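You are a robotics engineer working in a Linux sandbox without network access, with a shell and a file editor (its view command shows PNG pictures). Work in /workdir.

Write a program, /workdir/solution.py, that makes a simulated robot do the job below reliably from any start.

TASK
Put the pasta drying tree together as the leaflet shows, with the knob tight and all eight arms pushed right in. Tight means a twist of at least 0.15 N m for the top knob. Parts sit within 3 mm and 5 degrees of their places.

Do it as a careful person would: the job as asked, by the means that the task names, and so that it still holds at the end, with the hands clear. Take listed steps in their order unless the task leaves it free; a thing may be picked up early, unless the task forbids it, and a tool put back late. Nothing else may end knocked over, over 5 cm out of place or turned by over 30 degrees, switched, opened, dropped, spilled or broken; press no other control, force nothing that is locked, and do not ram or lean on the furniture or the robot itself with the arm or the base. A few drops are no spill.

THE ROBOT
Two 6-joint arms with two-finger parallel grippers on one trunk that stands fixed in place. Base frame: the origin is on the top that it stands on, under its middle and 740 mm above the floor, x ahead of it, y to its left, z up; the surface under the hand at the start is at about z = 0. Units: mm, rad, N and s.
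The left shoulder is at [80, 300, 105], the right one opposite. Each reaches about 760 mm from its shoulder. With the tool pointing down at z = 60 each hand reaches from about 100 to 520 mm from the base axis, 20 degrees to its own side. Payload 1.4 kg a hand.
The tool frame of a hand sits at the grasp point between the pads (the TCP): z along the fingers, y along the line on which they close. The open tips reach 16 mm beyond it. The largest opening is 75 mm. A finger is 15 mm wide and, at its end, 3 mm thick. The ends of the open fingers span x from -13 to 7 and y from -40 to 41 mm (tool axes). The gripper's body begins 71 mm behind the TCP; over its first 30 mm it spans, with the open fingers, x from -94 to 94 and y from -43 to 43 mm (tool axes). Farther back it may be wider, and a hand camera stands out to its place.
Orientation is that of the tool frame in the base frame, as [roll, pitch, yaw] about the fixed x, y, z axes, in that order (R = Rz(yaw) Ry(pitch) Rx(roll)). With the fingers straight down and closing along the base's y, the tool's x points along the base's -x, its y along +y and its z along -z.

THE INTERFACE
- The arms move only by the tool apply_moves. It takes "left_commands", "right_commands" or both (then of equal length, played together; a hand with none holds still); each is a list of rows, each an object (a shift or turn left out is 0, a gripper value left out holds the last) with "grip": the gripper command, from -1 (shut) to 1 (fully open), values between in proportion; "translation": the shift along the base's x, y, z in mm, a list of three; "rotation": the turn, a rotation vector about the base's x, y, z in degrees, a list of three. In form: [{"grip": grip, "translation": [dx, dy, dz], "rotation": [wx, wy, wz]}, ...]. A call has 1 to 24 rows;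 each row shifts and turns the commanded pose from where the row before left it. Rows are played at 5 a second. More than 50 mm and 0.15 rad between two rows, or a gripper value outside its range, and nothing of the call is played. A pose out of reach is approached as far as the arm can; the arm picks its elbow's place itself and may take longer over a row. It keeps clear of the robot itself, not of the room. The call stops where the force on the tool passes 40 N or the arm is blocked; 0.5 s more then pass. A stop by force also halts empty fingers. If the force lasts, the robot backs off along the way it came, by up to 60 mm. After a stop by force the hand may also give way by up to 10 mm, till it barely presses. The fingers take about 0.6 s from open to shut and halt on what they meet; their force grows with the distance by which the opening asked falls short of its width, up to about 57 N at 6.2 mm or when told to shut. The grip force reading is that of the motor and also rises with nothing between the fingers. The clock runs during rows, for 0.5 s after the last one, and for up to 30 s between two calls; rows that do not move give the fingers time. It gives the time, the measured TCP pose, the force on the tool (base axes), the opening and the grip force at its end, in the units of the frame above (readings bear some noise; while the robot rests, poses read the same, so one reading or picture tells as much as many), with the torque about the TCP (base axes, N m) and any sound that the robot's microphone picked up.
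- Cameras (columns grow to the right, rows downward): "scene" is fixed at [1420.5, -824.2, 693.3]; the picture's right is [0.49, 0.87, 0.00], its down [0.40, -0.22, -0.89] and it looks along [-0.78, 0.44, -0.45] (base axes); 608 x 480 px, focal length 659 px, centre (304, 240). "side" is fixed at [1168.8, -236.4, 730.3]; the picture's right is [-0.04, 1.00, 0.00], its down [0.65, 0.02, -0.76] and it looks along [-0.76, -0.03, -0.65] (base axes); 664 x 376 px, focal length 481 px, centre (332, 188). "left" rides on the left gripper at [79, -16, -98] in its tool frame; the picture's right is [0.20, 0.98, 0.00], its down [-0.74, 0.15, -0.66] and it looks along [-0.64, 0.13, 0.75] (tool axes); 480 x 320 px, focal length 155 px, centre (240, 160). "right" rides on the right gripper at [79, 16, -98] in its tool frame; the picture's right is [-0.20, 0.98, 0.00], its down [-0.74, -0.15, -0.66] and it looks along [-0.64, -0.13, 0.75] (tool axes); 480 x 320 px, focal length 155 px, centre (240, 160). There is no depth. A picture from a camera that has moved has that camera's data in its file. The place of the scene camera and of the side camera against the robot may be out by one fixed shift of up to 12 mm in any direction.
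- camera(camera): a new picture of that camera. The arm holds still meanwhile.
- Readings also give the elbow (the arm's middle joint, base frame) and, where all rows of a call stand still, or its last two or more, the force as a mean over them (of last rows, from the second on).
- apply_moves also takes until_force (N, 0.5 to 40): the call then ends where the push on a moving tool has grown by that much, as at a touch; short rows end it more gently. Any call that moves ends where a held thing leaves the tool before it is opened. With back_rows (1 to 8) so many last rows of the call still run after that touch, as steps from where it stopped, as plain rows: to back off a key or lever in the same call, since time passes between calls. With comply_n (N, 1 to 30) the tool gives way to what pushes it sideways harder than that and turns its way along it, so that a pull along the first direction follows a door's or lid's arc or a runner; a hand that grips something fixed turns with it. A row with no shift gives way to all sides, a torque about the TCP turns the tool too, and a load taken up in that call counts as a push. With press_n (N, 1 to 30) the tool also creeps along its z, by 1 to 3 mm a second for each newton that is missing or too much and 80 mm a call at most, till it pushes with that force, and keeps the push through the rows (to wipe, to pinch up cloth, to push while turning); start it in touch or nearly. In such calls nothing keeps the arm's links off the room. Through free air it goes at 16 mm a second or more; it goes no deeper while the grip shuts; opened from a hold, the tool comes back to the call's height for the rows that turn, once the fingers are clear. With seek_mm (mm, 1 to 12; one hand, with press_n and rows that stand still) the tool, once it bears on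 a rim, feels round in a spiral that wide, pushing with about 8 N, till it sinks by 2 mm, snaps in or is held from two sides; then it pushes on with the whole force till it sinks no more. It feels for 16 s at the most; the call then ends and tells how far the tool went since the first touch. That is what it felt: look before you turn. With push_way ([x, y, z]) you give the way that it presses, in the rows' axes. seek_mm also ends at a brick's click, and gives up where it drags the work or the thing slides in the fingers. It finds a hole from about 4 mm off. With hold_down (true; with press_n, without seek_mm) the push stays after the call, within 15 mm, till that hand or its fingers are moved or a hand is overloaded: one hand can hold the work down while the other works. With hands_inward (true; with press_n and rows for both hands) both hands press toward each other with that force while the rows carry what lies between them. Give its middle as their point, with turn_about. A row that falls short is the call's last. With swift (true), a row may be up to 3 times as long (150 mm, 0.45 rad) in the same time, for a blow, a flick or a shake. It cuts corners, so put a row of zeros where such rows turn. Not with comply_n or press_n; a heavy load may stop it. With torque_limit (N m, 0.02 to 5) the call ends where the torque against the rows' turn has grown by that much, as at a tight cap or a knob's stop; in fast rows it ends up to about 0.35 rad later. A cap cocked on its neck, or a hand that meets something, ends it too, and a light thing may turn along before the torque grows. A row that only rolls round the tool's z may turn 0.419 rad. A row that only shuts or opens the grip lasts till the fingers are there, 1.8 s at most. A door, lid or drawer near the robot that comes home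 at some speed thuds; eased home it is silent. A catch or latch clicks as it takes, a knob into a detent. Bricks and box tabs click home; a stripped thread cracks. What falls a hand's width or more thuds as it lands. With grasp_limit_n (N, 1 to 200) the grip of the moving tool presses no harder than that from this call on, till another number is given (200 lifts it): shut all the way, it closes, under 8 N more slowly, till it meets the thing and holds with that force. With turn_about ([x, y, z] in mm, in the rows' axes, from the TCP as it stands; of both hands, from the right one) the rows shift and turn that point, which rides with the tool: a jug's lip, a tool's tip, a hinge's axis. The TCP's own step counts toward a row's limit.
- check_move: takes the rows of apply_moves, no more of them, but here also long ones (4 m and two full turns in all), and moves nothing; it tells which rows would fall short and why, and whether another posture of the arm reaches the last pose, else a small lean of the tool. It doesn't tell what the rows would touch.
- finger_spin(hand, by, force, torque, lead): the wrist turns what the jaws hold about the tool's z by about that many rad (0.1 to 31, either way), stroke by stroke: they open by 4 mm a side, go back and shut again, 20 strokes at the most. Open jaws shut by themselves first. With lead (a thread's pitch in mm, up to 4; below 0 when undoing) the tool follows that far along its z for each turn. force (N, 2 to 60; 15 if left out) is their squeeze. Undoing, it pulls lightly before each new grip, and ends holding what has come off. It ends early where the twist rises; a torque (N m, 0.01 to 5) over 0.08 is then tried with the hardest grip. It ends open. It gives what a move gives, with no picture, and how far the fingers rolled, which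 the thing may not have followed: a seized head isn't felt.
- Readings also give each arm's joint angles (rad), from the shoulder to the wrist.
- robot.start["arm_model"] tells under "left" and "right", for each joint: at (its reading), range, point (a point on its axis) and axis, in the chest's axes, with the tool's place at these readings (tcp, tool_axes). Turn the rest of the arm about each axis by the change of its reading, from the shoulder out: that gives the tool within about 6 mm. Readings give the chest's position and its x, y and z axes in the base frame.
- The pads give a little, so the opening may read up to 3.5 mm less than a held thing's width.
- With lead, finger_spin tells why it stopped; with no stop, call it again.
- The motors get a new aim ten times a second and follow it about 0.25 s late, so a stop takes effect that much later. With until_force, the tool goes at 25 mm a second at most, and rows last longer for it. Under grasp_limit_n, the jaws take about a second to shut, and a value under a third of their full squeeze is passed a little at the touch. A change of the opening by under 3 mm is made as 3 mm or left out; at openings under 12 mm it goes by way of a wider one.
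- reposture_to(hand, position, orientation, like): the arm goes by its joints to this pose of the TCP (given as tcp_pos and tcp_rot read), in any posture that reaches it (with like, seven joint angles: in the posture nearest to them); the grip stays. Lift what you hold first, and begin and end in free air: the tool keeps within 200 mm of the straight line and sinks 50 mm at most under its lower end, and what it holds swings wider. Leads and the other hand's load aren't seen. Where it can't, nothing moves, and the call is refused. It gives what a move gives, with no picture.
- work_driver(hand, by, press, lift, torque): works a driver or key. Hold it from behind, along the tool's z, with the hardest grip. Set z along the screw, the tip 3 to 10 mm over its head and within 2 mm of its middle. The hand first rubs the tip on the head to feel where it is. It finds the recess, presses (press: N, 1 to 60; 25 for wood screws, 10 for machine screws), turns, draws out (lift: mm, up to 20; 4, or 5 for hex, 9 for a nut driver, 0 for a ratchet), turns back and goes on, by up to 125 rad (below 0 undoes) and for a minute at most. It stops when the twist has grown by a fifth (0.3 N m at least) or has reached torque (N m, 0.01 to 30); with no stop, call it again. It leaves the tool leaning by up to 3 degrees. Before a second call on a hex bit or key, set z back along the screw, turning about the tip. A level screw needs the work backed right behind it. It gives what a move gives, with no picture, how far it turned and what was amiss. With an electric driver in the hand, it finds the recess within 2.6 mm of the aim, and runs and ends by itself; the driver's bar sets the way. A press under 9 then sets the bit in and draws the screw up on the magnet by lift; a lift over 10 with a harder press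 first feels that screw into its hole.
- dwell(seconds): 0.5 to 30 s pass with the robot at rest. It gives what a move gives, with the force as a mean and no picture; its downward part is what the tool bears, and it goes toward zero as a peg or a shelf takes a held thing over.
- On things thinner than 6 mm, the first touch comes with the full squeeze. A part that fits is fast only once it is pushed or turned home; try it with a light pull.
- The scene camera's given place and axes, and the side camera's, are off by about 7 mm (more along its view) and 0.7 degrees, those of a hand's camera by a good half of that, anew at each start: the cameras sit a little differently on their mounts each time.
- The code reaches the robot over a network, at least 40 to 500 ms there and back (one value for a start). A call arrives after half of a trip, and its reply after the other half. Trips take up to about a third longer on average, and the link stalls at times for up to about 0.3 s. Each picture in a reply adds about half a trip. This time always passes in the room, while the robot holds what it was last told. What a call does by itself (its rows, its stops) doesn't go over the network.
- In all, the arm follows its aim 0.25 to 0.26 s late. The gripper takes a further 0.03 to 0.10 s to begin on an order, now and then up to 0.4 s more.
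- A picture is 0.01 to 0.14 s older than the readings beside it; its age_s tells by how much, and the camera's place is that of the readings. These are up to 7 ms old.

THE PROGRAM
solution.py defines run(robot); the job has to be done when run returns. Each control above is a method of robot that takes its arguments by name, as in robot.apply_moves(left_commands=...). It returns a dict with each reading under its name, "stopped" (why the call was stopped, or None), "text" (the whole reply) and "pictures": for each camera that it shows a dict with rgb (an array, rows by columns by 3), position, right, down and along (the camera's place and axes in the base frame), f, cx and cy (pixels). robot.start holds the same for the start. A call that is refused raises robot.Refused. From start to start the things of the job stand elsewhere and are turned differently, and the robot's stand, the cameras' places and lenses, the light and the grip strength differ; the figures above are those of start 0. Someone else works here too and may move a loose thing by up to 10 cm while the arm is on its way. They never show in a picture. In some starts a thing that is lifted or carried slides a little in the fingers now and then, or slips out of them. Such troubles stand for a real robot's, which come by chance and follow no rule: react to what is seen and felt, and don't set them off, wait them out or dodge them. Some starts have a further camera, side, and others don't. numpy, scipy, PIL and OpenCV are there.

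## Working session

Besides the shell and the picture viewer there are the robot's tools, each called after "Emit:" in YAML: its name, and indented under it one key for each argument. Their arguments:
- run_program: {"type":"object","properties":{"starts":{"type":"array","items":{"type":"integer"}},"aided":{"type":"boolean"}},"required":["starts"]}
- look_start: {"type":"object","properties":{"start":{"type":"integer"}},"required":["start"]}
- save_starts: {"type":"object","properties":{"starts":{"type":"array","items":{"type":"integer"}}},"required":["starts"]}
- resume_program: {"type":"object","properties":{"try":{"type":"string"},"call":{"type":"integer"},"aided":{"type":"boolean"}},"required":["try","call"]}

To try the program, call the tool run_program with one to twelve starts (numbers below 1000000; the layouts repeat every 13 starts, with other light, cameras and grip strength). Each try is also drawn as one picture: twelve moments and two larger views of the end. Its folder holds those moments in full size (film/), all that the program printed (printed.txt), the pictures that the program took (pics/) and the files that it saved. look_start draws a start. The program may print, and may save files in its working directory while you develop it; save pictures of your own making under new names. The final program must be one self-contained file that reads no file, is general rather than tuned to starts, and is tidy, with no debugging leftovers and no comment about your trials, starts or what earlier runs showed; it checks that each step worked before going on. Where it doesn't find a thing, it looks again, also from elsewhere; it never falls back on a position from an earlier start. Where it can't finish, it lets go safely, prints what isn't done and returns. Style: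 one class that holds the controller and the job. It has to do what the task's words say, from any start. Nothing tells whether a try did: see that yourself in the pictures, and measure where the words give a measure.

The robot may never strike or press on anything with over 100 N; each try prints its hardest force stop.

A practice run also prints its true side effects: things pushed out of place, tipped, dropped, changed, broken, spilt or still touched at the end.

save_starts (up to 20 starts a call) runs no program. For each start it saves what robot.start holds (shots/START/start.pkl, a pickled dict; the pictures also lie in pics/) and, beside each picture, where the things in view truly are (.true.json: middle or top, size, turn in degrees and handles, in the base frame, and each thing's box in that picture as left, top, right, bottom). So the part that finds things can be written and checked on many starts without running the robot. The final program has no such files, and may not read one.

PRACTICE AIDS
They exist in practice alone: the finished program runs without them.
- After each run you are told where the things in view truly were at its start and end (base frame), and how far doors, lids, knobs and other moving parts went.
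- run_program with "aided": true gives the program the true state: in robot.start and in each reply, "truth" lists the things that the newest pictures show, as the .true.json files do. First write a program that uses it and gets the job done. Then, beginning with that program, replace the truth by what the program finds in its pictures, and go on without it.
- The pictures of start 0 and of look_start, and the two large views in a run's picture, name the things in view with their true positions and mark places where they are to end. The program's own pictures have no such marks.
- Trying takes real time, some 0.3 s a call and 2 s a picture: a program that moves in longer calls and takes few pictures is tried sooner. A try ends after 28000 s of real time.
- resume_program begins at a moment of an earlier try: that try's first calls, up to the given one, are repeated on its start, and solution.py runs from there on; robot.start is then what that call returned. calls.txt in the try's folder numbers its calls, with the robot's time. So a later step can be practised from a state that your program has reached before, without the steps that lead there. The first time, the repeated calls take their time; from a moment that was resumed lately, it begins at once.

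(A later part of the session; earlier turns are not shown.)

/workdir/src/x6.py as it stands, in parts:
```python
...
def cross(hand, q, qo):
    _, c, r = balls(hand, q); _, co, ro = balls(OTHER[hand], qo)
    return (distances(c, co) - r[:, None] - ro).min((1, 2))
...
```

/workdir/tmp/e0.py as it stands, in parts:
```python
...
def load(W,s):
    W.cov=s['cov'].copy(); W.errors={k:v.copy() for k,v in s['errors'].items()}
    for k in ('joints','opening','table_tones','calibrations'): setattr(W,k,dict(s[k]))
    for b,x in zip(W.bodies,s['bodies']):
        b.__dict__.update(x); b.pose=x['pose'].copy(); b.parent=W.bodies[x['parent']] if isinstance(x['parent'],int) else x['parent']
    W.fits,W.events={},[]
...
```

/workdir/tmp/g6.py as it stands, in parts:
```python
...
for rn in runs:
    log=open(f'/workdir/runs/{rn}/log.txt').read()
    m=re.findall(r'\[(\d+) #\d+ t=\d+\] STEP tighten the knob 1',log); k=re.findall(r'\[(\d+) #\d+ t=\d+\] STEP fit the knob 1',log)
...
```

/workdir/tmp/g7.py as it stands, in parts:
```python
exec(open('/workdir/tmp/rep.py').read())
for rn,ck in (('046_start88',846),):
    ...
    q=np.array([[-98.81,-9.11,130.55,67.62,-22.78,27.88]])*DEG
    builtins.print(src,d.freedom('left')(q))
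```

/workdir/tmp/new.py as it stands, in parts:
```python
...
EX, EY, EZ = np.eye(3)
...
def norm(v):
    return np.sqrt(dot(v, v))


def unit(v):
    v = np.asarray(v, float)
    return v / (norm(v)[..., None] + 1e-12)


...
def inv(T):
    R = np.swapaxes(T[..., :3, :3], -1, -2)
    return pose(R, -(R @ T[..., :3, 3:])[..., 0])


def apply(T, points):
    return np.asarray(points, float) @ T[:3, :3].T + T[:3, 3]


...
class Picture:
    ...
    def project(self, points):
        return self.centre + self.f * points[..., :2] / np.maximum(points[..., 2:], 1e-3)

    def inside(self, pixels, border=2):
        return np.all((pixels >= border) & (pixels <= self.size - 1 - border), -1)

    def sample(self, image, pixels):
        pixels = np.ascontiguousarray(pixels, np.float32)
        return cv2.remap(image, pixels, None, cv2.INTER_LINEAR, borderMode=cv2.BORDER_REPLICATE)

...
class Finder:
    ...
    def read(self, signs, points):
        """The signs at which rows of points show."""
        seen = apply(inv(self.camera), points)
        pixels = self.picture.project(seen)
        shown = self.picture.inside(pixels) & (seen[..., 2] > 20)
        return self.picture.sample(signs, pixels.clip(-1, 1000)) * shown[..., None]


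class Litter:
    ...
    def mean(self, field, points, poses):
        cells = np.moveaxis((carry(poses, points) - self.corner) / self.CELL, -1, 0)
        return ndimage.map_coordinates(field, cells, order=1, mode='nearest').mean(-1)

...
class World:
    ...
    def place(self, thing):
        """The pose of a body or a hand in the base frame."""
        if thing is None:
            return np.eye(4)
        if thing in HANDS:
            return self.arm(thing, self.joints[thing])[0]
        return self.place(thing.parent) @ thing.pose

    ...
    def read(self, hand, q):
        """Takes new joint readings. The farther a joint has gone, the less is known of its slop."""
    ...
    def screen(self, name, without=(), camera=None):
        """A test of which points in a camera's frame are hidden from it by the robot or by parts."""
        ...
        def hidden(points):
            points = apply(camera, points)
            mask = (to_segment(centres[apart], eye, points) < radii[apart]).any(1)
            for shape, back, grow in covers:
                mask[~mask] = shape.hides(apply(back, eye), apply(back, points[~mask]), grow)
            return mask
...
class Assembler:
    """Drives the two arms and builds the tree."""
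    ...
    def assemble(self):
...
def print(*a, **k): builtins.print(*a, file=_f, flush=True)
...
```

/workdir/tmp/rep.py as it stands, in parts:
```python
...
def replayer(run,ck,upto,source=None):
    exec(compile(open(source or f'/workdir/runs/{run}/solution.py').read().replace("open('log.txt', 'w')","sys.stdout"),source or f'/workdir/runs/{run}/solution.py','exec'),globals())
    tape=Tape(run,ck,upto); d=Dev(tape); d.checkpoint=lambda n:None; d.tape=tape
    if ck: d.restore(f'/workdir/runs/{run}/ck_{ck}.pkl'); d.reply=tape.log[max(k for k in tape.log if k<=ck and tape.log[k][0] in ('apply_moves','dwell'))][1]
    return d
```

```bash
cd /workdir && N=12 ./sm 047
```

```text
=== 047_start92 END wall 7527 robot 6290 cpu 1050
lay the lower foot 1 :: [39 #18 t=102] event scene found lower foot 0.78 True [ 380.7 -243.28 15. ]
lay the lower foot 1 :: [40 #19 t=102] FAILURE the lower foot doesn't show
push in arm 6 1 :: [1019 #299 t=2230] FAILURE an arm doesn't go right in
push in arm 6 2 :: | 1021 apply_moves stopped in row 12 (left hand): the held thing left the tool; the commanded pose is now the measured one ['heard: thud, thud, thud, t
push in arm 6 2 :: [1197 #403 t=2591] FAILURE the lower foot isn't to be found
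push in arm 6 3 :: [1390 #531 t=2976] FAILURE the lower foot isn't to be found
push in arm 6 4 :: [1542 #621 t=3316] FAILURE the lower foot isn't to be found
push in arm 6 5 :: [1734 #747 t=3688] FAILURE the lower foot isn't to be found
push in arm 6 6 :: [1885 #843 t=3957] FAILURE the lower foot isn't to be found
push in arm 6 7 :: [2039 #944 t=4234] FAILURE the lower foot isn't to be found
push in arm 6 8 :: [2219 #1061 t=4566] FAILURE the lower foot isn't to be found
push in arm 6 8 :: Not done: push in arm 6, push in arm 7, push in arm 8, check the arms. At the last try the lower foot isn't to be found.
=== 047_start95 END wall 4058 robot 3631 cpu 261
fit the upper foot 1 :: [57 #24 t=129] event scene found upper foot 0.94 True [132.81 -28.99 15. ]
fit the upper foot 1 :: [60 #25 t=135] FAILURE the upper foot has moved
=== 047_start99 END wall 4761 robot 4274 cpu 298
lay the lower foot 1 :: [39 #18 t=95] event scene found lower foot 0.93 True [ 270.09 -490.11 15. ]
lay the lower foot 1 :: [40 #19 t=95] FAILURE the lower foot doesn't show
push in arm 8 2 :: [1233 #374 t=2301] FAILURE the dowel has moved
=== 047_start100 END wall 4286 robot 3845 cpu 254
=== 047_start101 END wall 5368 robot 4788 cpu 392
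fit the post 1 :: [228 #97 t=589] FAILURE the post doesn't go in
fit the collar 1 :: [500 #187 t=1176] event right found collar 0.94 True [159.18 -70.35 15. ]
fit the collar 1 :: [501 #188 t=1176] FAILURE the collar has moved
=== 047_start102 END wall 4824 robot 4067 cpu 536
fit the pale hub 1 :: [168 #65 t=478] event right found pale hub 0.94 True [ 405.7 -292.07 13. ]
fit the pale hub 1 :: [169 #66 t=478] FAILURE the pale hub has moved
push in arm 6 1 :: [832 #265 t=2098] FAILURE the dowel doesn't show in the fingers
=== 047_start104 END wall 4303 robot 3852 cpu 263
=== 047_start106 END wall 4862 robot 4310 cpu 355
lay the lower foot 1 :: | 41 apply_moves stopped in row 5 (right hand): the held thing left the tool; the commanded pose is now the measured one ['stopped in row 5 (right
lay the lower foot 1 :: [41 #16 t=114] FAILURE the upper foot slipped out of the fingers
lay the lower foot 2 :: [47 #17 t=135] event scene found upper foot 0.97 False [ 307.96 -113.02 15. ]
lay the lower foot 2 :: | 90 apply_moves stopped in row 6 (right hand): the held thing left the tool; the commanded pose is now the measured one ['stopped in row 6 (right
lay the lower foot 2 :: [90 #35 t=244] FAILURE the lower foot slipped out of the fingers
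lay the lower foot 3 :: [95 #36 t=256] event scene found lower foot 0.95 False [ 416.53 -297.48 15. ]
=== 047_start110 END wall 5185 robot 4298 cpu 676
lay the lower foot 1 :: [40 #19 t=104] event left found knob 0.99 False [-138.39 59.71 17.5 ]
push in arm 6 1 :: | 809 apply_moves stopped in row 7 (left hand): the held thing left the tool; the commanded pose is now the measured one ['stopped in row 7 (left hand)
push in arm 6 1 :: [809 #235 t=1933] FAILURE the dowel slipped out of the fingers
push in arm 7 1 :: [932 #279 t=2276] FAILURE the dark hub has moved
```

View /workdir/runs/047_start92/film.png

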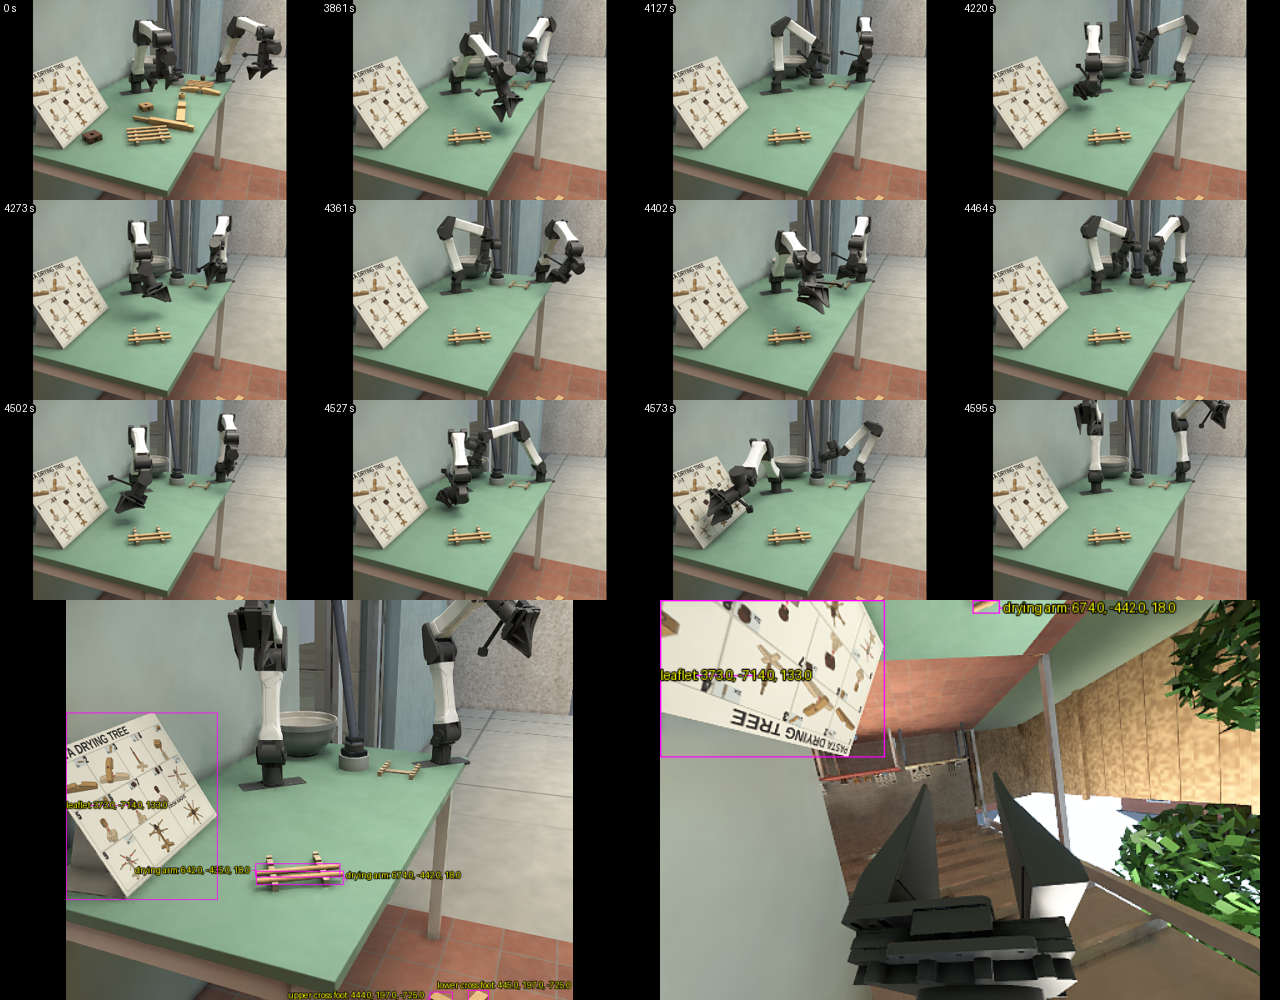

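```bash
cd /workdir && ./lg 047_start92 | awk '/push in arm 6 1/{p=1} /SEARCH/{if(p)exit} p' | cut -c1-165 | grep -v "   given\| given" | head -70
```

```text
[884 #243 t=1947] STEP push in arm 6 1
[884 #243 t=1947] PAIR ('dark hub', 0) 5 6.6 [ 7. 8. 10.]
[884 #243 t=1947] FETCH dowel direct 6.6 left detour inf None
[884 #243 t=1947] TAKE left dowel [ -2.07 7.73 -0. 58.11 75.74 -58.11] [-97.55 -18.99 144.71 45.55 -11.75 36.93]
[888 #244 t=1961] hover [ 1.35 -0.37 -0.1 -0. 0. -0.04] [0.29 0.47 0.38 0.15 0.23 0.26]
[893 #245 t=1966] at grasp [-0.03 1.86 0.77 -0.01 0.15 -0.3 ]
[897 #246 t=1970] lifted 11.5 [-0.86 0.15 -1.02 -0.04 0.62 -0.43] [0.36 0.74 0.36 0.77 0.4 0.53]
[903 #249 t=1987] PLANT left ('dark hub', 0) ['left', 'right'] [ 0.54 -1.35 -30.29] [-23.55 31.47 66.55 16.68 52.84 -69.83]
[910 #251 t=2008] centred 4.1
[915 #253 t=2025] event right slid 5 23
[915 #253 t=2025] centred 1.2
[918 #254 t=2036] event left nudged dark hub (0.39, 221) (0.87, 171) [-6.73 -1.69 -0.06 0.15 -1.55 0.53]
[918 #254 t=2036] event left nudged pale hub (0.17, 293) (0.91, 275) [-0.79 -0.14 0.08 -0.84 0.14 0.22]
[918 #254 t=2036] event left nudged dowel (0.22, 155) (0.9, 176) [-1.97 1.13 -3.13 -0.89 -1.27 -0.01]
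[918 #254 t=2036] event left nudged dowel (0.14, 529) (0.96, 566) [-1.01 -4.44 -0.28 0.83 -0.55 0.85]
[918 #254 t=2036] event left slid 5 -14
[919 #255 t=2036] event right slid 5 23
[919 #255 t=2036] centred 0.5
[921 #256 t=2043] event left slid 5 -9
[922 #257 t=2043] pushed [-0.12 0.52 -6.99] 
[927 #259 t=2051] pushed [ 1.47 1.45 -6.62] 
[932 #261 t=2060] pushed [ 0.8 1.21 -6.27] 
[938 #263 t=2068] pushed [ 0.48 0.21 -5.68] 
[944 #265 t=2076] event right nudged dowel (0.54, 257) (0.84, 254) [-0.51 -1.95 -0.72 1.06 -0.35 0.07]
[944 #265 t=2076] pushed [ 0.99 0.65 -6.18] 
[946 #266 t=2079] event left nudged dark hub (0.54, 289) (0.94, 292) [ 0.83 3.84 -0.1 -1.46 0.1 0. ]
[946 #266 t=2079] event left nudged pale hub (0.6, 396) (0.97, 297) [-0.52 0.07 0.01 -0.23 0.1 0.75]
[947 #267 t=2079] event right nudged dowel (0.57, 245) (0.82, 245) [ 0.68 -2.82 1.11 1.8 0.43 0.05]
[947 #267 t=2079] pushed [ 1.89 2.63 -5.06] 
[952 #269 t=2088] centred 0.8
[956 #271 t=2094] pushed [-0.19 -0.01 -5.01] 
[961 #273 t=2102] pushed [ 0.41 -0.08 -4.8 ] 
[966 #275 t=2111] pushed [ 1.15 0.23 -4.65] 
[969 #277 t=2114] event right slid 5 -23
[969 #277 t=2114] pushed [-0.37 -0.17 14.43] 
[972 #279 t=2117] event right nudged knob (0.39, 241) (0.77, 270) [ 2.06 23.77 -0.82 -4.16 0.64 0.46]
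[972 #279 t=2117] event right nudged lower foot (0.27, 168) (0.83, 153) [-4.88 5.98 0. -0. -0. -1.11]
[972 #279 t=2117] event right nudged dowel (0.53, 264) (0.9, 203) [ 0.38 -1.66 -0.49 -0.01 0.16 0.28]
[972 #279 t=2117] event right slid 5 -21
[972 #279 t=2117] pushed [-1.01 2.23 32.17] 
[975 #281 t=2123] event right nudged knob (0.13, 332) (0.79, 316) [-7.26 32.53 0.63 -4.9 -3.63 2.31]
[975 #281 t=2123] event right nudged dowel (0.09, 227) (0.91, 161) [-3.35 2.05 -4.48 2.64 -1.87 -0.52]
[975 #281 t=2123] pushed [ 2.44 -8.91 20.98] 
[980 #282 t=2143] event left nudged dowel (0.53, 165) (0.9, 107) [ 2.3 -23.51 1.3 5.97 0.91 2.66]
[981 #283 t=2143] event right nudged dowel (0.29, 254) (0.87, 218) [ 0.49 -1.19 11.76 -2.05 -2.2 0.07]
[981 #283 t=2143] event right nudged dowel (0.57, 245) (0.78, 245) [ 8.33 -2.81 15.58 0.83 4.93 0.24]
[981 #283 t=2143] centred 22.7
[989 #285 t=2164] event right nudged dark hub (0.23, 353) (0.78, 500) [19.05 18.33 -1.07 -3.49 3.16 1.47]
[989 #285 t=2164] event right nudged knob (0.26, 394) (0.78, 360) [ 0.33 -0.31 0.02 0.18 0.07 0.01]
[989 #285 t=2164] event right nudged lower foot (0.6, 112) (0.99, 102) [ 4.87 -0.39 0. -0. -0. -1.51]
[989 #285 t=2164] event right nudged dowel (0.0, 191) (0.96, 179) [-1.14 4.98 -0.15 -1.53 -0.7 -0.5 ]
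[989 #285 t=2164] event right nudged dowel (0.53, 173) (0.82, 138) [-0. 0.05 1.13 -1.35 -0.04 -0. ]
[989 #285 t=2164] centred 101.1
[995 #287 t=2182] event right nudged dowel (0.6, 229) (0.77, 234) [ 5.85 -1.87 13.42 1.02 3.63 0.03]
[995 #287 t=2182] centred 10.5
[998 #289 t=2189] pushed [-0. -6.8 -1.04] 
[1002 #291 t=2197] pushed [-2.17 -6.78 -1.11] 
[1006 #293 t=2205] event right slid 5 23
[1006 #293 t=2205] pushed [ -1.28 -3.16 -25.27] 
[1009 #294 t=2213] event left nudged dowel (0.39, 506) (0.95, 485) [-0.19 3.55 -0.32 -2.4 -0.06 0.15]
[1010 #295 t=2213] event right nudged dowel (0.54, 219) (0.88, 205) [-0.19 2.32 1.94 -2.8 -5.46 -0.44]
[1010 #295 t=2213] event right nudged dowel (0.59, 215) (0.88, 214) [-0.63 -0.86 -1.35 0.81 -0.41 -0.09]
[1010 #295 t=2213] pushed [ -3.19 -1.64 -27.59] 
[1014 #296 t=2223] event left nudged dowel (0.29, 179) (0.85, 165) [-0.5 2.73 -0.35 -3.98 5.25 -0.27]
[1015 #297 t=2223] pushed [ -2.69 1.55 -15.15] 
[1018 #299 t=2226] event right slid 5 21
[1018 #299 t=2226] pushed [ -6.48 2.83 -38.32] 
[1019 #299 t=2230] FAILURE an arm doesn't go right in
[1019 #299 t=2230] STEP push in arm 6 2
 | 1021 apply_moves stopped in row 12 (left hand): the held thing left the tool; the commanded pose is now the measured one ['heard: thud, thud, thud, thud', 'stoppe
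```

```bash
cd /workdir && grep -n "def overhang" -A34 src/picture.py; for d in runs/046_* runs/047_*; do [ -f $d/log.txt ] && grep -h " slid " $d/log.txt | sed "s/  */ /g; s|^|$(basename $d) |" ; done | grep -v start92 | cut -c1-90 | head -60; cat tmp/shc.py
```

```text
172:def overhang(picture, X, hidden):
173-    """How far a dowel whose sides fit at X has to slide along itself to end where it is plainly seen to. Wood
174-    between two edges speaks for the dowel, unless some other thing lies behind it."""
175-    along, slides = np.arange(-110, 111), np.arange(-24, 25)
176-    across = np.outer((-6, -2.4, 0, 2.4, 6), unit(np.cross(EZ, inv(X)[:3, 3])))
177-    seen = apply(X, along[:, None, None] * EZ + across)
178-    pixels = picture.project(seen)
179-    covered, backed = (hidden(far * seen.reshape(-1, 3)).reshape(-1, 5).any(1) for far in (1, 8))
180-    shown = ((seen[..., 2] > 20) & picture.inside(pixels)).all(1) & ~covered
181-    steps = np.gradient(pixels[:, 2], axis=0)
182-    way = round(np.arctan2(steps[110, 0], -steps[110, 1]) / np.pi * picture.WAYS) % picture.WAYS
183-    sides = picture.sample(picture.edges[way], pixels[:, ::4]).min(1)
184-    wood = picture.sample(picture.colours['pale'], pixels[:, 1:4]).mean(1)
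185-    evidence = (wood * np.where(backed, 1, 0.8 + 1.2 * sides) - 1) * shown * np.minimum(norm(steps), 1.5)
186-    merits = (np.abs(along - slides[:, None]) < 85) @ evidence
187-    return min(slides[merits > merits.max() - 1], key=abs) if merits.max() > merits[24] + 5.5 else 0
046_start85 [273 #96 t=662] event right slid 5 -9
046_start85 [514 #131 t=1229] event left slid 5 8
046_start88 [70 #27 t=156] event left slid 7 -21
046_start88 [194 #63 t=426] event right slid 7 18
046_start88 [983 #301 t=2168] event right slid 7 -7
046_start94 [719 #183 t=1723] event left slid 3 -8
046_start94 [771 #201 t=1802] event right slid 3 7
046_start97 [607 #168 t=1337] event left slid 3 -23
046_start97 [613 #170 t=1344] event left slid 3 -23
046_start97 [619 #172 t=1351] event left slid 3 -20
046_start97 [631 #176 t=1366] event left slid 3 24
046_start97 [879 #271 t=1972] event left slid 1 -10
# shc.py RUN shot... : crop round the held dowel & hub with overlay
exec(open('/workdir/tools_dev.py').read())
d=pickle.load(open(f'/workdir/runs/{sys.argv[1]}/log.pkl','rb'))
W=World(d['start'],np.random.default_rng(0)); SH={b.name:b.shape for b in W.bodies if b.shape}
import os; ims=[]
for i in map(int,sys.argv[2:]):
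    s=d['shots'][i-1]; raw=cv2.imdecode(s['rgb'],1)
    ds=[T for name,T,seen,fit in s['parts'] if name=='dowel' and T[2,3]>150]; hub=[T for name,T,*_ in s['parts'] if name=='pale hub'][0]
    pts=np.vstack([apply(T,np.array([[0,0,-85],[0,0,85.]])) for T in ds[-1:]]+[apply(hub,np.array([[0,0,0.],[0,0,80]]))])
    c=apply(inv(s['camera']),pts); u=np.array([s['cx'],s['cy']])+s['f']*c[:,:2]/np.maximum(c[:,2:],20)
    u=np.clip(u,0,[480,320]); mid=(u.min(0)+u.max(0))/2; half=max((u.max(0)-u.min(0))*[.5,.75])+25; K=320/half
    M=np.array([[K,0,320-K*mid[0]],[0,K,213-K*mid[1]]]); im=cv2.warpAffine(raw,M,(640,426),flags=cv2.INTER_CUBIC)
    for name,T,seen,fit in s.get('parts',()):
        sh=SH[name]
        if not len(sh.edges) or os.environ.get('RAW'): continue
        X=inv(s['camera'])@T; eye=inv(X)[:3,3]; P=sh.contours(eye)[0]; P=P[~sh.hides(eye,P)][::2]; c=apply(X,P); c=c[c[:,2]>20]
        for u in (np.array([s['cx'],s['cy']])+s['f']*c[:,:2]/c[:,2:]-.5)*K+M[:,2]:
            if abs(u).max()<3000: cv2.circle(im,tuple(int(round(x)) for x in u),0,(0,0,255) if seen else (255,0,0),-1)
    print(i,s['cam'],[(n,fit) for n,T,seen,fit in s['parts'] if n=='dowel' and T[2,3]>150])
    cv2.putText(im,'%d %s'%(i,s['cam']),(4,16),0,.55,(0,255,255),2); ims.append(im)
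ims+=[0*ims[0]]*(len(ims)%2)
cv2.imwrite('/workdir/tmp/m.png',np.vstack([np.hstack(ims[i:i+2]) for i in range(0,len(ims),2)]))
```

```bash
cd /workdir && K=2 C=3 ./py tmp/sh.py 047_start92 251 252 253 254 255 256 2>&1 | tail -3; cat tmp/sh.py | head -30
```

```text
254 left call 918 upper foot(np.float64(0.81), 193) post(np.float64(1.0), 59) pale hub(np.float64(0.91), 275) collar(np.float64(0.69), 83) dark hub(np.float64(0.87), 171)
255 right call 919 lower foot(np.float64(0.86), 167) upper foot(np.float64(0.92), 164) post(np.float64(0.97), 42) pale hub(np.float64(0.73), 142) dark hub(np.float64(0.98), 403) knob(np.float64(0.84), 125)
256 left call 921 lower foot(np.float64(1.0), 41) upper foot(np.float64(0.97), 196) post(np.float64(0.98), 102) pale hub(np.float64(0.95), 349) collar(np.float64(0.91), 89) dark hub(np.float64(0.89), 242)
# sh.py RUN shot... : montage with model overlay (red = seen, blue = not)
exec(open('/workdir/tools_dev.py').read())
d=pickle.load(open(f'/workdir/runs/{sys.argv[1]}/log.pkl','rb'))
W=World(d['start'],np.random.default_rng(0)); SH={b.name:b.shape for b in W.bodies if b.shape}
import os; K=float(os.environ.get('K',1.3)); ims=[]
for i in map(int,sys.argv[2:]):
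    s=d['shots'][i-1]; im=cv2.resize(cv2.imdecode(s['rgb'],1),None,fx=K,fy=K,interpolation=cv2.INTER_CUBIC)
    txt=[]
    for name,T,seen,fit in s.get('parts',()):
        sh=SH[name]
        if not len(sh.edges) or os.environ.get('RAW'): continue
        X=inv(s['camera'])@T; eye=inv(X)[:3,3]; P=sh.contours(eye)[0]; P=P[~sh.hides(eye,P)][::2]; c=apply(X,P); c=c[c[:,2]>20]
        for u in (np.array([s['cx'],s['cy']])+s['f']*c[:,:2]/c[:,2:])*K:
            if abs(u).max()<3000: cv2.circle(im,tuple(int(x) for x in u),0,(0,0,255) if seen else (255,0,0),-1)
        if fit and name!='dowel': txt.append('%s%s'%(name,fit))
    print(i,s['cam'],'call',s['n'],*txt)
    cv2.putText(im,'%d %s'%(i,s['cam']),(4,16),0,.55,(0,255,255),2); ims.append(im)
h=max(i.shape[0] for i in ims); w=max(i.shape[1] for i in ims); ims=[np.pad(i,((0,h-i.shape[0]),(0,w-i.shape[1]),(0,0))) for i in ims]
n=min(len(ims),int(os.environ.get('C',2))); ims+=[0*ims[0]]*(-len(ims)%n)
cv2.imwrite('/workdir/tmp/m.png',np.vstack([np.hstack(ims[i:i+n]) for i in range(0,len(ims),n)]))
```

```bash
cd /workdir && K=1.3 C=2 ./py tmp/sh.py 047_start92 251 252 253 254 >/dev/null 2>&1
```

```text
(no output)
```

View /workdir/tmp/m.png

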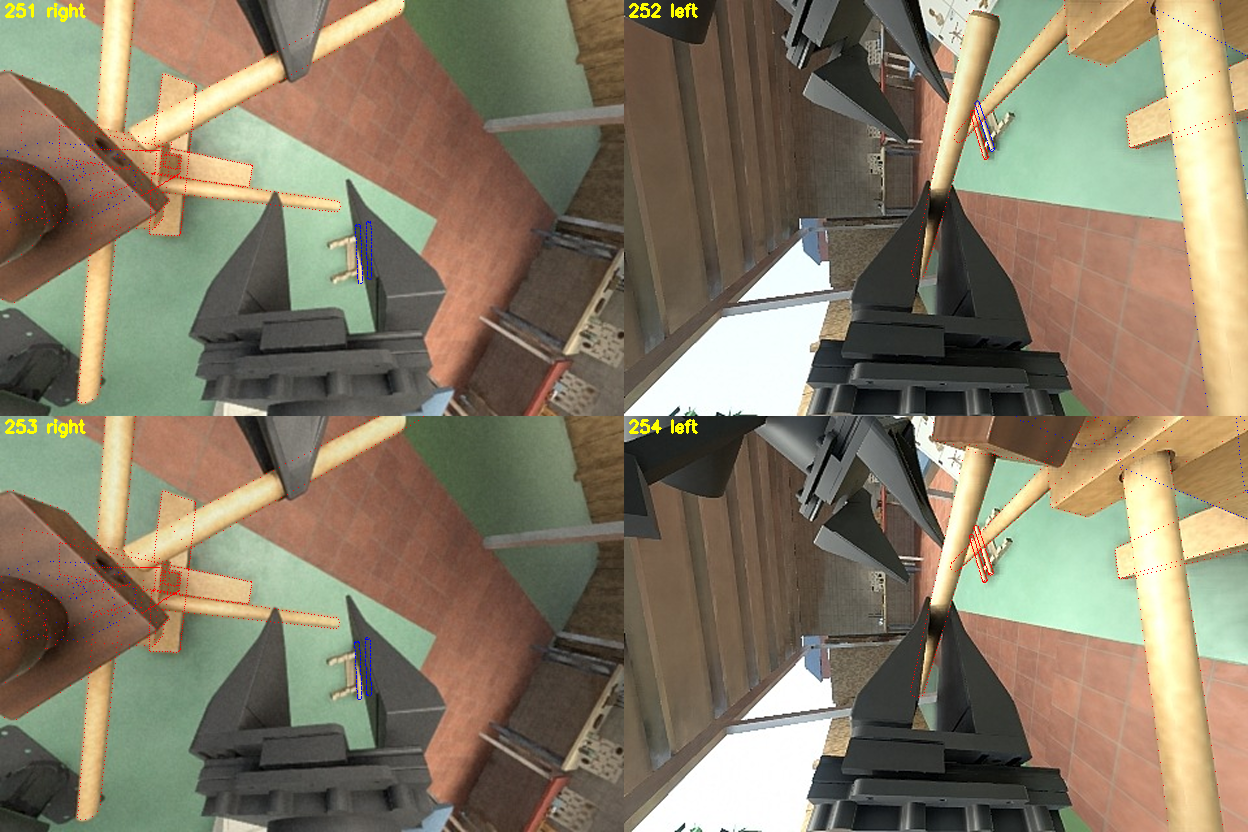

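```bash
cd /workdir && mkdir -p tmp/oh && cat > tmp/h1.py <<'EOF'
exec(open('/workdir/tmp/rep.py').read())
import re,io,contextlib
P=__import__('builtins').print
for rn in sys.argv[1:]:
    log=open(f'/workdir/runs/{rn}/log.txt').read()
    steps=[int(x) for x in re.findall(r'\[(\d+) #\d+ t=\d+\] STEP push in arm',log)]
    plants=[int(x) for x in re.findall(r'\[(\d+) #\d+ t=\d+\] PLANT ',log)]
    out=[]
    for ck in steps:
        end=min([p for p in plants if p>ck],default=None)
        if end is None or end-ck>70: continue
        d=replayer(rn,ck,end); d.say=lambda *a:None
        ex=Assembler.examine; sn=Assembler.snap; last={}
        def snap(s,c): last['p']=sn(s,c); return last['p']
        def examine(s,hand):
            ex(s,hand); W=s.world; dw=s.held[hand]; picture=last['p']; X=inv(W.place(W.cameras[hand]))@W.place(dw); hidden=W.screen(hand,[dw])
            along=np.arange(-130,131); across=np.outer((-6,-2.4,0,2.4,6),unit(np.cross(EZ,inv(X)[:3,3])))
            seen=apply(X,along[:,None,None]*EZ+across); pixels=picture.project(seen)
            covered,backed=(hidden(far*seen.reshape(-1,3)).reshape(-1,5).any(1) for far in (1,8))
            shown=((seen[...,2]>20)&picture.inside(pixels)).all(1)&~covered
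            st=np.gradient(pixels[:,2],axis=0); way=round(np.arctan2(st[130,0],-st[130,1])/np.pi*picture.WAYS)%picture.WAYS
            out.append(dict(run=rn,shot=s.tape.order[s.robot.n]+1 if s.robot.n in s.tape.order else -1,hand=hand,z=W.place(dw)[2,3],sides=picture.sample(picture.edges[way],pixels[:,::4]).min(1),wood=picture.sample(picture.colours['pale'],pixels[:,1:4]).mean(1),backed=backed,shown=shown,w=norm(st)))
        Assembler.snap=snap; Assembler.examine=examine
        with contextlib.redirect_stdout(io.StringIO()):
            try: d.assemble()
            except Stop: pass
    pickle.dump(out,open(f'/workdir/tmp/oh/{rn}.pkl','wb')); P(rn,len(out),flush=True)
EOF
(timeout 420 ./py tmp/h1.py 047_start92 046_start97 047_start102 047_start99 045_start76 047_start95 046_start85 046_start79 > tmp/o1.txt 2>&1 & timeout 420 ./py tmp/h1.py 046_start94 046_start88 047_start110 047_start101 045_start80 047_start104 047_start106 046_start89 > tmp/o2.txt 2>&1; wait); grep -v "  | " tmp/o1.txt | tail -9 | cut -c1-200; grep -v "  | " tmp/o2.txt | tail -9 | cut -c1-200
```

```text
047_start92 12
046_start97 16
046_start94 16
046_start88 16
```

```bash
cd /workdir && sed -i "s|        with contextlib.redirect_stdout|        pickle.dump(out,open(f'/workdir/tmp/oh/{rn}.pkl','wb'))\n        with contextlib.redirect_stdout|" tmp/h1.py && (nohup timeout 500 ./py tmp/h1.py 045_start76 047_start102 047_start99 > tmp/o1.txt 2>&1 &) ; (nohup timeout 500 ./py tmp/h1.py 047_start110 047_start101 047_start104 > tmp/o2.txt 2>&1 &); cat > tmp/h2.py <<'EOF'
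import pickle,glob,numpy as np
D=[x for f in sorted(glob.glob('/workdir/tmp/oh/*.pkl')) for x in pickle.load(open(f,'rb'))]
along=np.arange(-130,131); slides=np.arange(-24,25)
def oh(x,off,gain,thr):
    wood=np.minimum(gain*x['wood'],1)
    ev=(wood*np.where(x['backed'],1,0.8+1.2*x['sides'])-1)*x['shown']*np.minimum(x['w'],1.5)*(np.abs(along-off)<=110)
    m=(np.abs(along-off-slides[:,None])<85)@ev
    return (min(slides[m>m.max()-1],key=abs) if m.max()>m[24]+thr else 0), m.max()-m[24]
print(len(D))
for gain,thr in ((1,5.5),(1.6,5.5),(2,5.5),(2,4),(3,4)):
    z=[oh(x,0,gain,thr) for x in D]
    line='gain %.1f thr %.1f: top null merits %s false %s'%(gain,thr,np.sort([m for _,m in z])[::-1][:5].round(1),[(x['run'][4:],x['shot'],int(s)) for x,(s,_) in zip(D,z) if s])
    for off in (-14,-8,8,14):
        r=np.array([oh(x,off,gain,thr)[0]+off for x in D]); line+='\n    off %d: right %d  missed %d  wrong %d'%(off,(abs(r)<=3).sum(),(r==off).sum(),((abs(r)>3)&(r!=off)).sum())
        if gain==2 and thr==5.5: line+=' '+str(r[(abs(r)>3)&(r!=off)])
    print(line)
EOF
python3 tmp/h2.py
```

```text
60
gain 1.0 thr 5.5: top null merits [3.9 2.3 1.8 1.7 1.7] false []
    off -14: right 32  missed 20  wrong 8
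    off -8: right 31  missed 27  wrong 2
    off 8: right 36  missed 22  wrong 2
    off 14: right 38  missed 18  wrong 4
gain 1.6 thr 5.5: top null merits [4.1 2.3 1.8 1.7 1.7] false []
    off -14: right 29  missed 26  wrong 5
    off -8: right 29  missed 29  wrong 2
    off 8: right 35  missed 22  wrong 3
    off 14: right 37  missed 18  wrong 5
gain 2.0 thr 5.5: top null merits [4.1 2.3 1.8 1.7 1.7] false []
    off -14: right 29  missed 26  wrong 5 [-5 -5 -6 -5 -5]
    off -8: right 29  missed 31  wrong 0 []
    off 8: right 35  missed 22  wrong 3 [4 4 4]
    off 14: right 37  missed 18  wrong 5 [4 4 6 4 4]
gain 2.0 thr 4.0: top null merits [4.1 2.3 1.8 1.7 1.7] false [('start92', 151, 3)]
    off -14: right 32  missed 23  wrong 5
    off -8: right 30  missed 26  wrong 4
    off 8: right 36  missed 20  wrong 4
    off 14: right 37  missed 17  wrong 6
gain 3.0 thr 4.0: top null merits [4.1 2.3 1.8 1.7 1.7] false [('start92', 151, 3)]
    off -14: right 31  missed 23  wrong 6
    off -8: right 29  missed 26  wrong 5
    off 8: right 36  missed 20  wrong 4
    off 14: right 36  missed 19  wrong 5
```

```bash
cd /workdir && for s in 85 88 94 97; do awk '/TAKE/{h=$4; st="taking"} /lifted/{st="held by " h} /PLANTED|SEATED| put /{st="free"} /PAIR/{d=$8} / slid /{print FILENAME, $2, $5, $6, $7, $8, "|", st, "| target", d}' runs/046_start$s/log.txt; done | sed 's/runs.//; s/.log.txt//'
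```

```text
046_start85 #96 right slid 5 -9 | taking | target 
046_start85 #131 left slid 5 8 | taking | target 7
046_start88 #27 left slid 7 -21 | held by TAKE | target 
046_start88 #63 right slid 7 18 | held by TAKE | target 
046_start88 #301 right slid 7 -7 | taking | target 7
046_start94 #183 left slid 3 -8 | held by TAKE | target 3
046_start94 #201 right slid 3 7 | held by TAKE | target 3
046_start97 #168 left slid 3 -23 | held by TAKE | target 3
046_start97 #170 left slid 3 -23 | held by TAKE | target 3
046_start97 #172 left slid 3 -20 | held by TAKE | target 3
046_start97 #176 left slid 3 24 | held by TAKE | target 3
046_start97 #271 left slid 1 -10 | held by TAKE | target 1
```

```bash
cd /workdir && for s in 88 94 97; do grep -h "PLANT \| slid \|TAKE.*dowel" runs/046_start$s/log.txt | grep -B2 " slid " | sed 's/  */ /g' | cut -c1-75 | grep -v "^--" | tail -9; echo; done; ./lg 046_start97 | awk '/#164 /{p=1} p' | grep -v given | head -32 | cut -c1-130
```

```text
[70 #27 t=156] event left slid 7 -21
[194 #63 t=426] event right slid 7 18
[950 #288 t=2104] PLANT right ('dark hub', 3) ['right', 'left'] [ 0.56 5.41
[977 #300 t=2147] TAKE right dowel [ -8.36 8.36 2.08 39.04 94.25 -32.76] [-
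[983 #301 t=2168] event right slid 7 -7

[662 #165 t=1603] PLANT right ('pale hub', 0) ['right', 'left'] [ -0.35 0.1
[704 #179 t=1670] TAKE left dowel [ 0. 4. -0. 69.29 69.29 -69.29] [-68.64 1
[719 #183 t=1723] event left slid 3 -8
[723 #185 t=1728] PLANT left ('pale hub', 1) ['left', 'right'] [ 6.85 -0.66
[771 #201 t=1802] event right slid 3 7

[573 #156 t=1268] TAKE right dowel [ 3.76 6.51 -2.74 71.68 41.39 -102.38] [
[591 #162 t=1316] PLANT right ('pale hub', 0) ['right', 'left'] [ 0.02 -6.0
[607 #168 t=1337] event left slid 3 -23
[613 #170 t=1344] event left slid 3 -23
[619 #172 t=1351] event left slid 3 -20
[631 #176 t=1366] event left slid 3 24
[832 #251 t=1850] PLANT left ('dark hub', 2) ['left', 'right'] [ 5.99 -3.29
[863 #265 t=1909] TAKE right dowel [ 2.54 9.49 -31.88 49.9 38.29 -95.85] [-
[879 #271 t=1972] event left slid 1 -10

[599 #164 t=1325] centred 1.2
[603 #166 t=1331] centred 1.1
[607 #168 t=1337] event left slid 3 -23
[607 #168 t=1337] pushed [ 1.08 -1.35 22.4 ] 
[613 #170 t=1344] event left slid 3 -23
[613 #170 t=1344] pushed [ 1.38 -0.95 49.23] 
[619 #172 t=1351] event left slid 3 -20
[619 #172 t=1351] pushed [-1.77 1.32 74.89] 
[625 #174 t=1359] pushed [ 0.88 -0.55 78.04] 
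[631 #176 t=1366] event left slid 3 24
[631 #176 t=1366] pushed [ 1.18 -0.38 55.49] 
[635 #178 t=1371] PLANTED ('pale hub', 0) 16.2 
[635 #178 t=1371] STEP push in arm 2 1
[635 #178 t=1371] PAIR ('pale hub', 1) 2 9.3 [14. 10. 12. 14. 37. 10. 11.]
[635 #178 t=1371] FETCH dowel direct 9.3 right detour inf None
[635 #178 t=1371] TAKE right dowel [ 3.63 6.28 -3.38 66.78 38.55 -104.82] [ -0.36 56.09 52.87 33.44 9.05 -42.35]
[638 #179 t=1393] hover [-1.17 1.53 -0.42 -0.12 -0.18 -0.27] [0.36 0.37 0.4 0.13 0.17 0.26]
[641 #180 t=1397] at grasp [ 3.39 -1.84 -0.3 0.05 0.35 0.26]
[645 #181 t=1406] lifted 11.6 [ 0.86 0.03 -3.38 -0.1 -0.49 -0.19] [0.5 0.52 0.46 0.4 0.41 0.53]
[651 #183 t=1423] PLANT right ('pale hub', 1) ['right'] [ 0.34 1.59 -29.02] [ 69.1 5.27 99.48 29.6 49.38 -39.74]
[657 #184 t=1442] centred 1.2
[659 #185 t=1447] centred 1.8
[661 #186 t=1453] centred 1.3
[663 #187 t=1458] pushed [0.1 0.36 1.99] 
[666 #188 t=1465] pushed [ 0.51 0.73 10.48] 
[669 #189 t=1471] pushed [-0.09 0.36 16.37] 
[672 #190 t=1478] pushed [ 0.23 1.23 17.16] 
[675 #191 t=1482] PLANTED ('pale hub', 1) 17.3 
[675 #191 t=1482] STEP push in arm 3 1
[675 #191 t=1482] PAIR ('pale hub', 3) 7 6.7 [10. 12. 15. 24. 10. 11.]
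[675 #191 t=1482] FETCH dowel direct 6.7 left detour inf None
[675 #191 t=1482] TAKE left dowel [ 0. 7.52 -2.74 54.34 54.34 -77.6 ] [-60.76 5.41 121.04 50.12 19.8 79.58]
```

```bash
cd /workdir && ./lg 046_start94 | awk '/#179 /{p=1} p; /PLANTED \(.pale hub., 1/{exit}' | cut -c1-120 | paste -sd'|' | sed 's/\[[0-9]* \(#[0-9]*\) t=[0-9]*\]/\1/g' | cut -c1-1800; RAW= K=1.3 C=2 ./py tmp/sh.py 046_start94 182 183 186 187 >/dev/null 2>&1
```

```text
#179 PLANTED ('pale hub', 0) 15.9 |#179 STEP push in arm 4 1|#179 PAIR ('pale hub', 1) 3 5.8 [ 7. 4. 39. 10. 6.]|#179 FETCH dowel direct 5.8 left detour inf None|#179 TAKE left dowel [ 0. 4. -0. 69.29 69.29 -69.29] [-68.64 17.16 108.7 54.43 -0.04 75.26]|#180 hover [ 0.48 -0.12 -0.02 0.02 -0.02 -0.18] [0.34 0.48 0.38 0.14 0.27 0.25]|#181 at grasp [ 1.59 0.28 0.36 0.03 -0.01 -0.11]|#182 lifted 11.5 [ 1.49 0.28 -0.65 -0.04 -0.78 -0.08] [0.28 0.81 0.39 0.83 0.3 0.53]|#183 event left slid 3 -8|#185 PLANT left ('pale hub', 1) ['left', 'right'] [ 6.85 -0.66 -24.73] [-74.01 44.51 47.11 30.33 -23.22 76.|#187 centred 0.2|#189 pushed [-13.07 -0.36 0.65] |#189 given 0.3|#191 pushed [-5.98 0.28 7. ] |#191 given 0.2|#193 pushed [11.18 -0.3 7.55] |#193 given 3.5|#195 pushed [-0.5 -1.33 8.34] |#195 given 8.1|#197 pushed [-1.68 -4.68 7.65] |#197 given 8.9|#199 pushed [ 0.04 -3.94 7.76] |#199 given 9.2|#201 event right slid 3 7|#201 pushed [ 2.04 -2.87 -0.7 ] |#201 given 10.3|#203 event right nudged dark hub (0.53, 283) (0.79, 273) [ 9.91 8.65 -0.25 -1.76 1.88 -0.05]|#203 event right nudged pale hub (0.52, 184) (0.8, 179) [-0.42 -1.19 0. -0.65 -0.23 0.01]|#203 event right nudged knob (0.5, 85) (0.87, 124) [ 0.43 0.41 -0.02 -0.44 0.21 0.03]|#203 event right nudged dowel (0.56, 164) (0.94, 158) [-1.43 -0.66 -2.84 0.41 -0.93 0.02]|#203 pushed [ 6.4 -0.28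 -8.51] |#205 centred 6.2|#207 centred 5.8|#209 centred 0.1|#211 pushed [-4.6 -1.6 -0.74] |#211 given 0.2|#213 pushed [-0.14 -2.1 0.38] |#213 given 3.8|#215 pushed [ 0.58 -0.36 10.64] |#215 given 0.4|#217 pushed [ 0.65 -0.58 16.11] |#217 given 0.3|#219 pushed [ 0.67 -0.34 16.2 ] |#219 given 6.3|#221 PLANTED ('pale hub', 1) 16.4 
```

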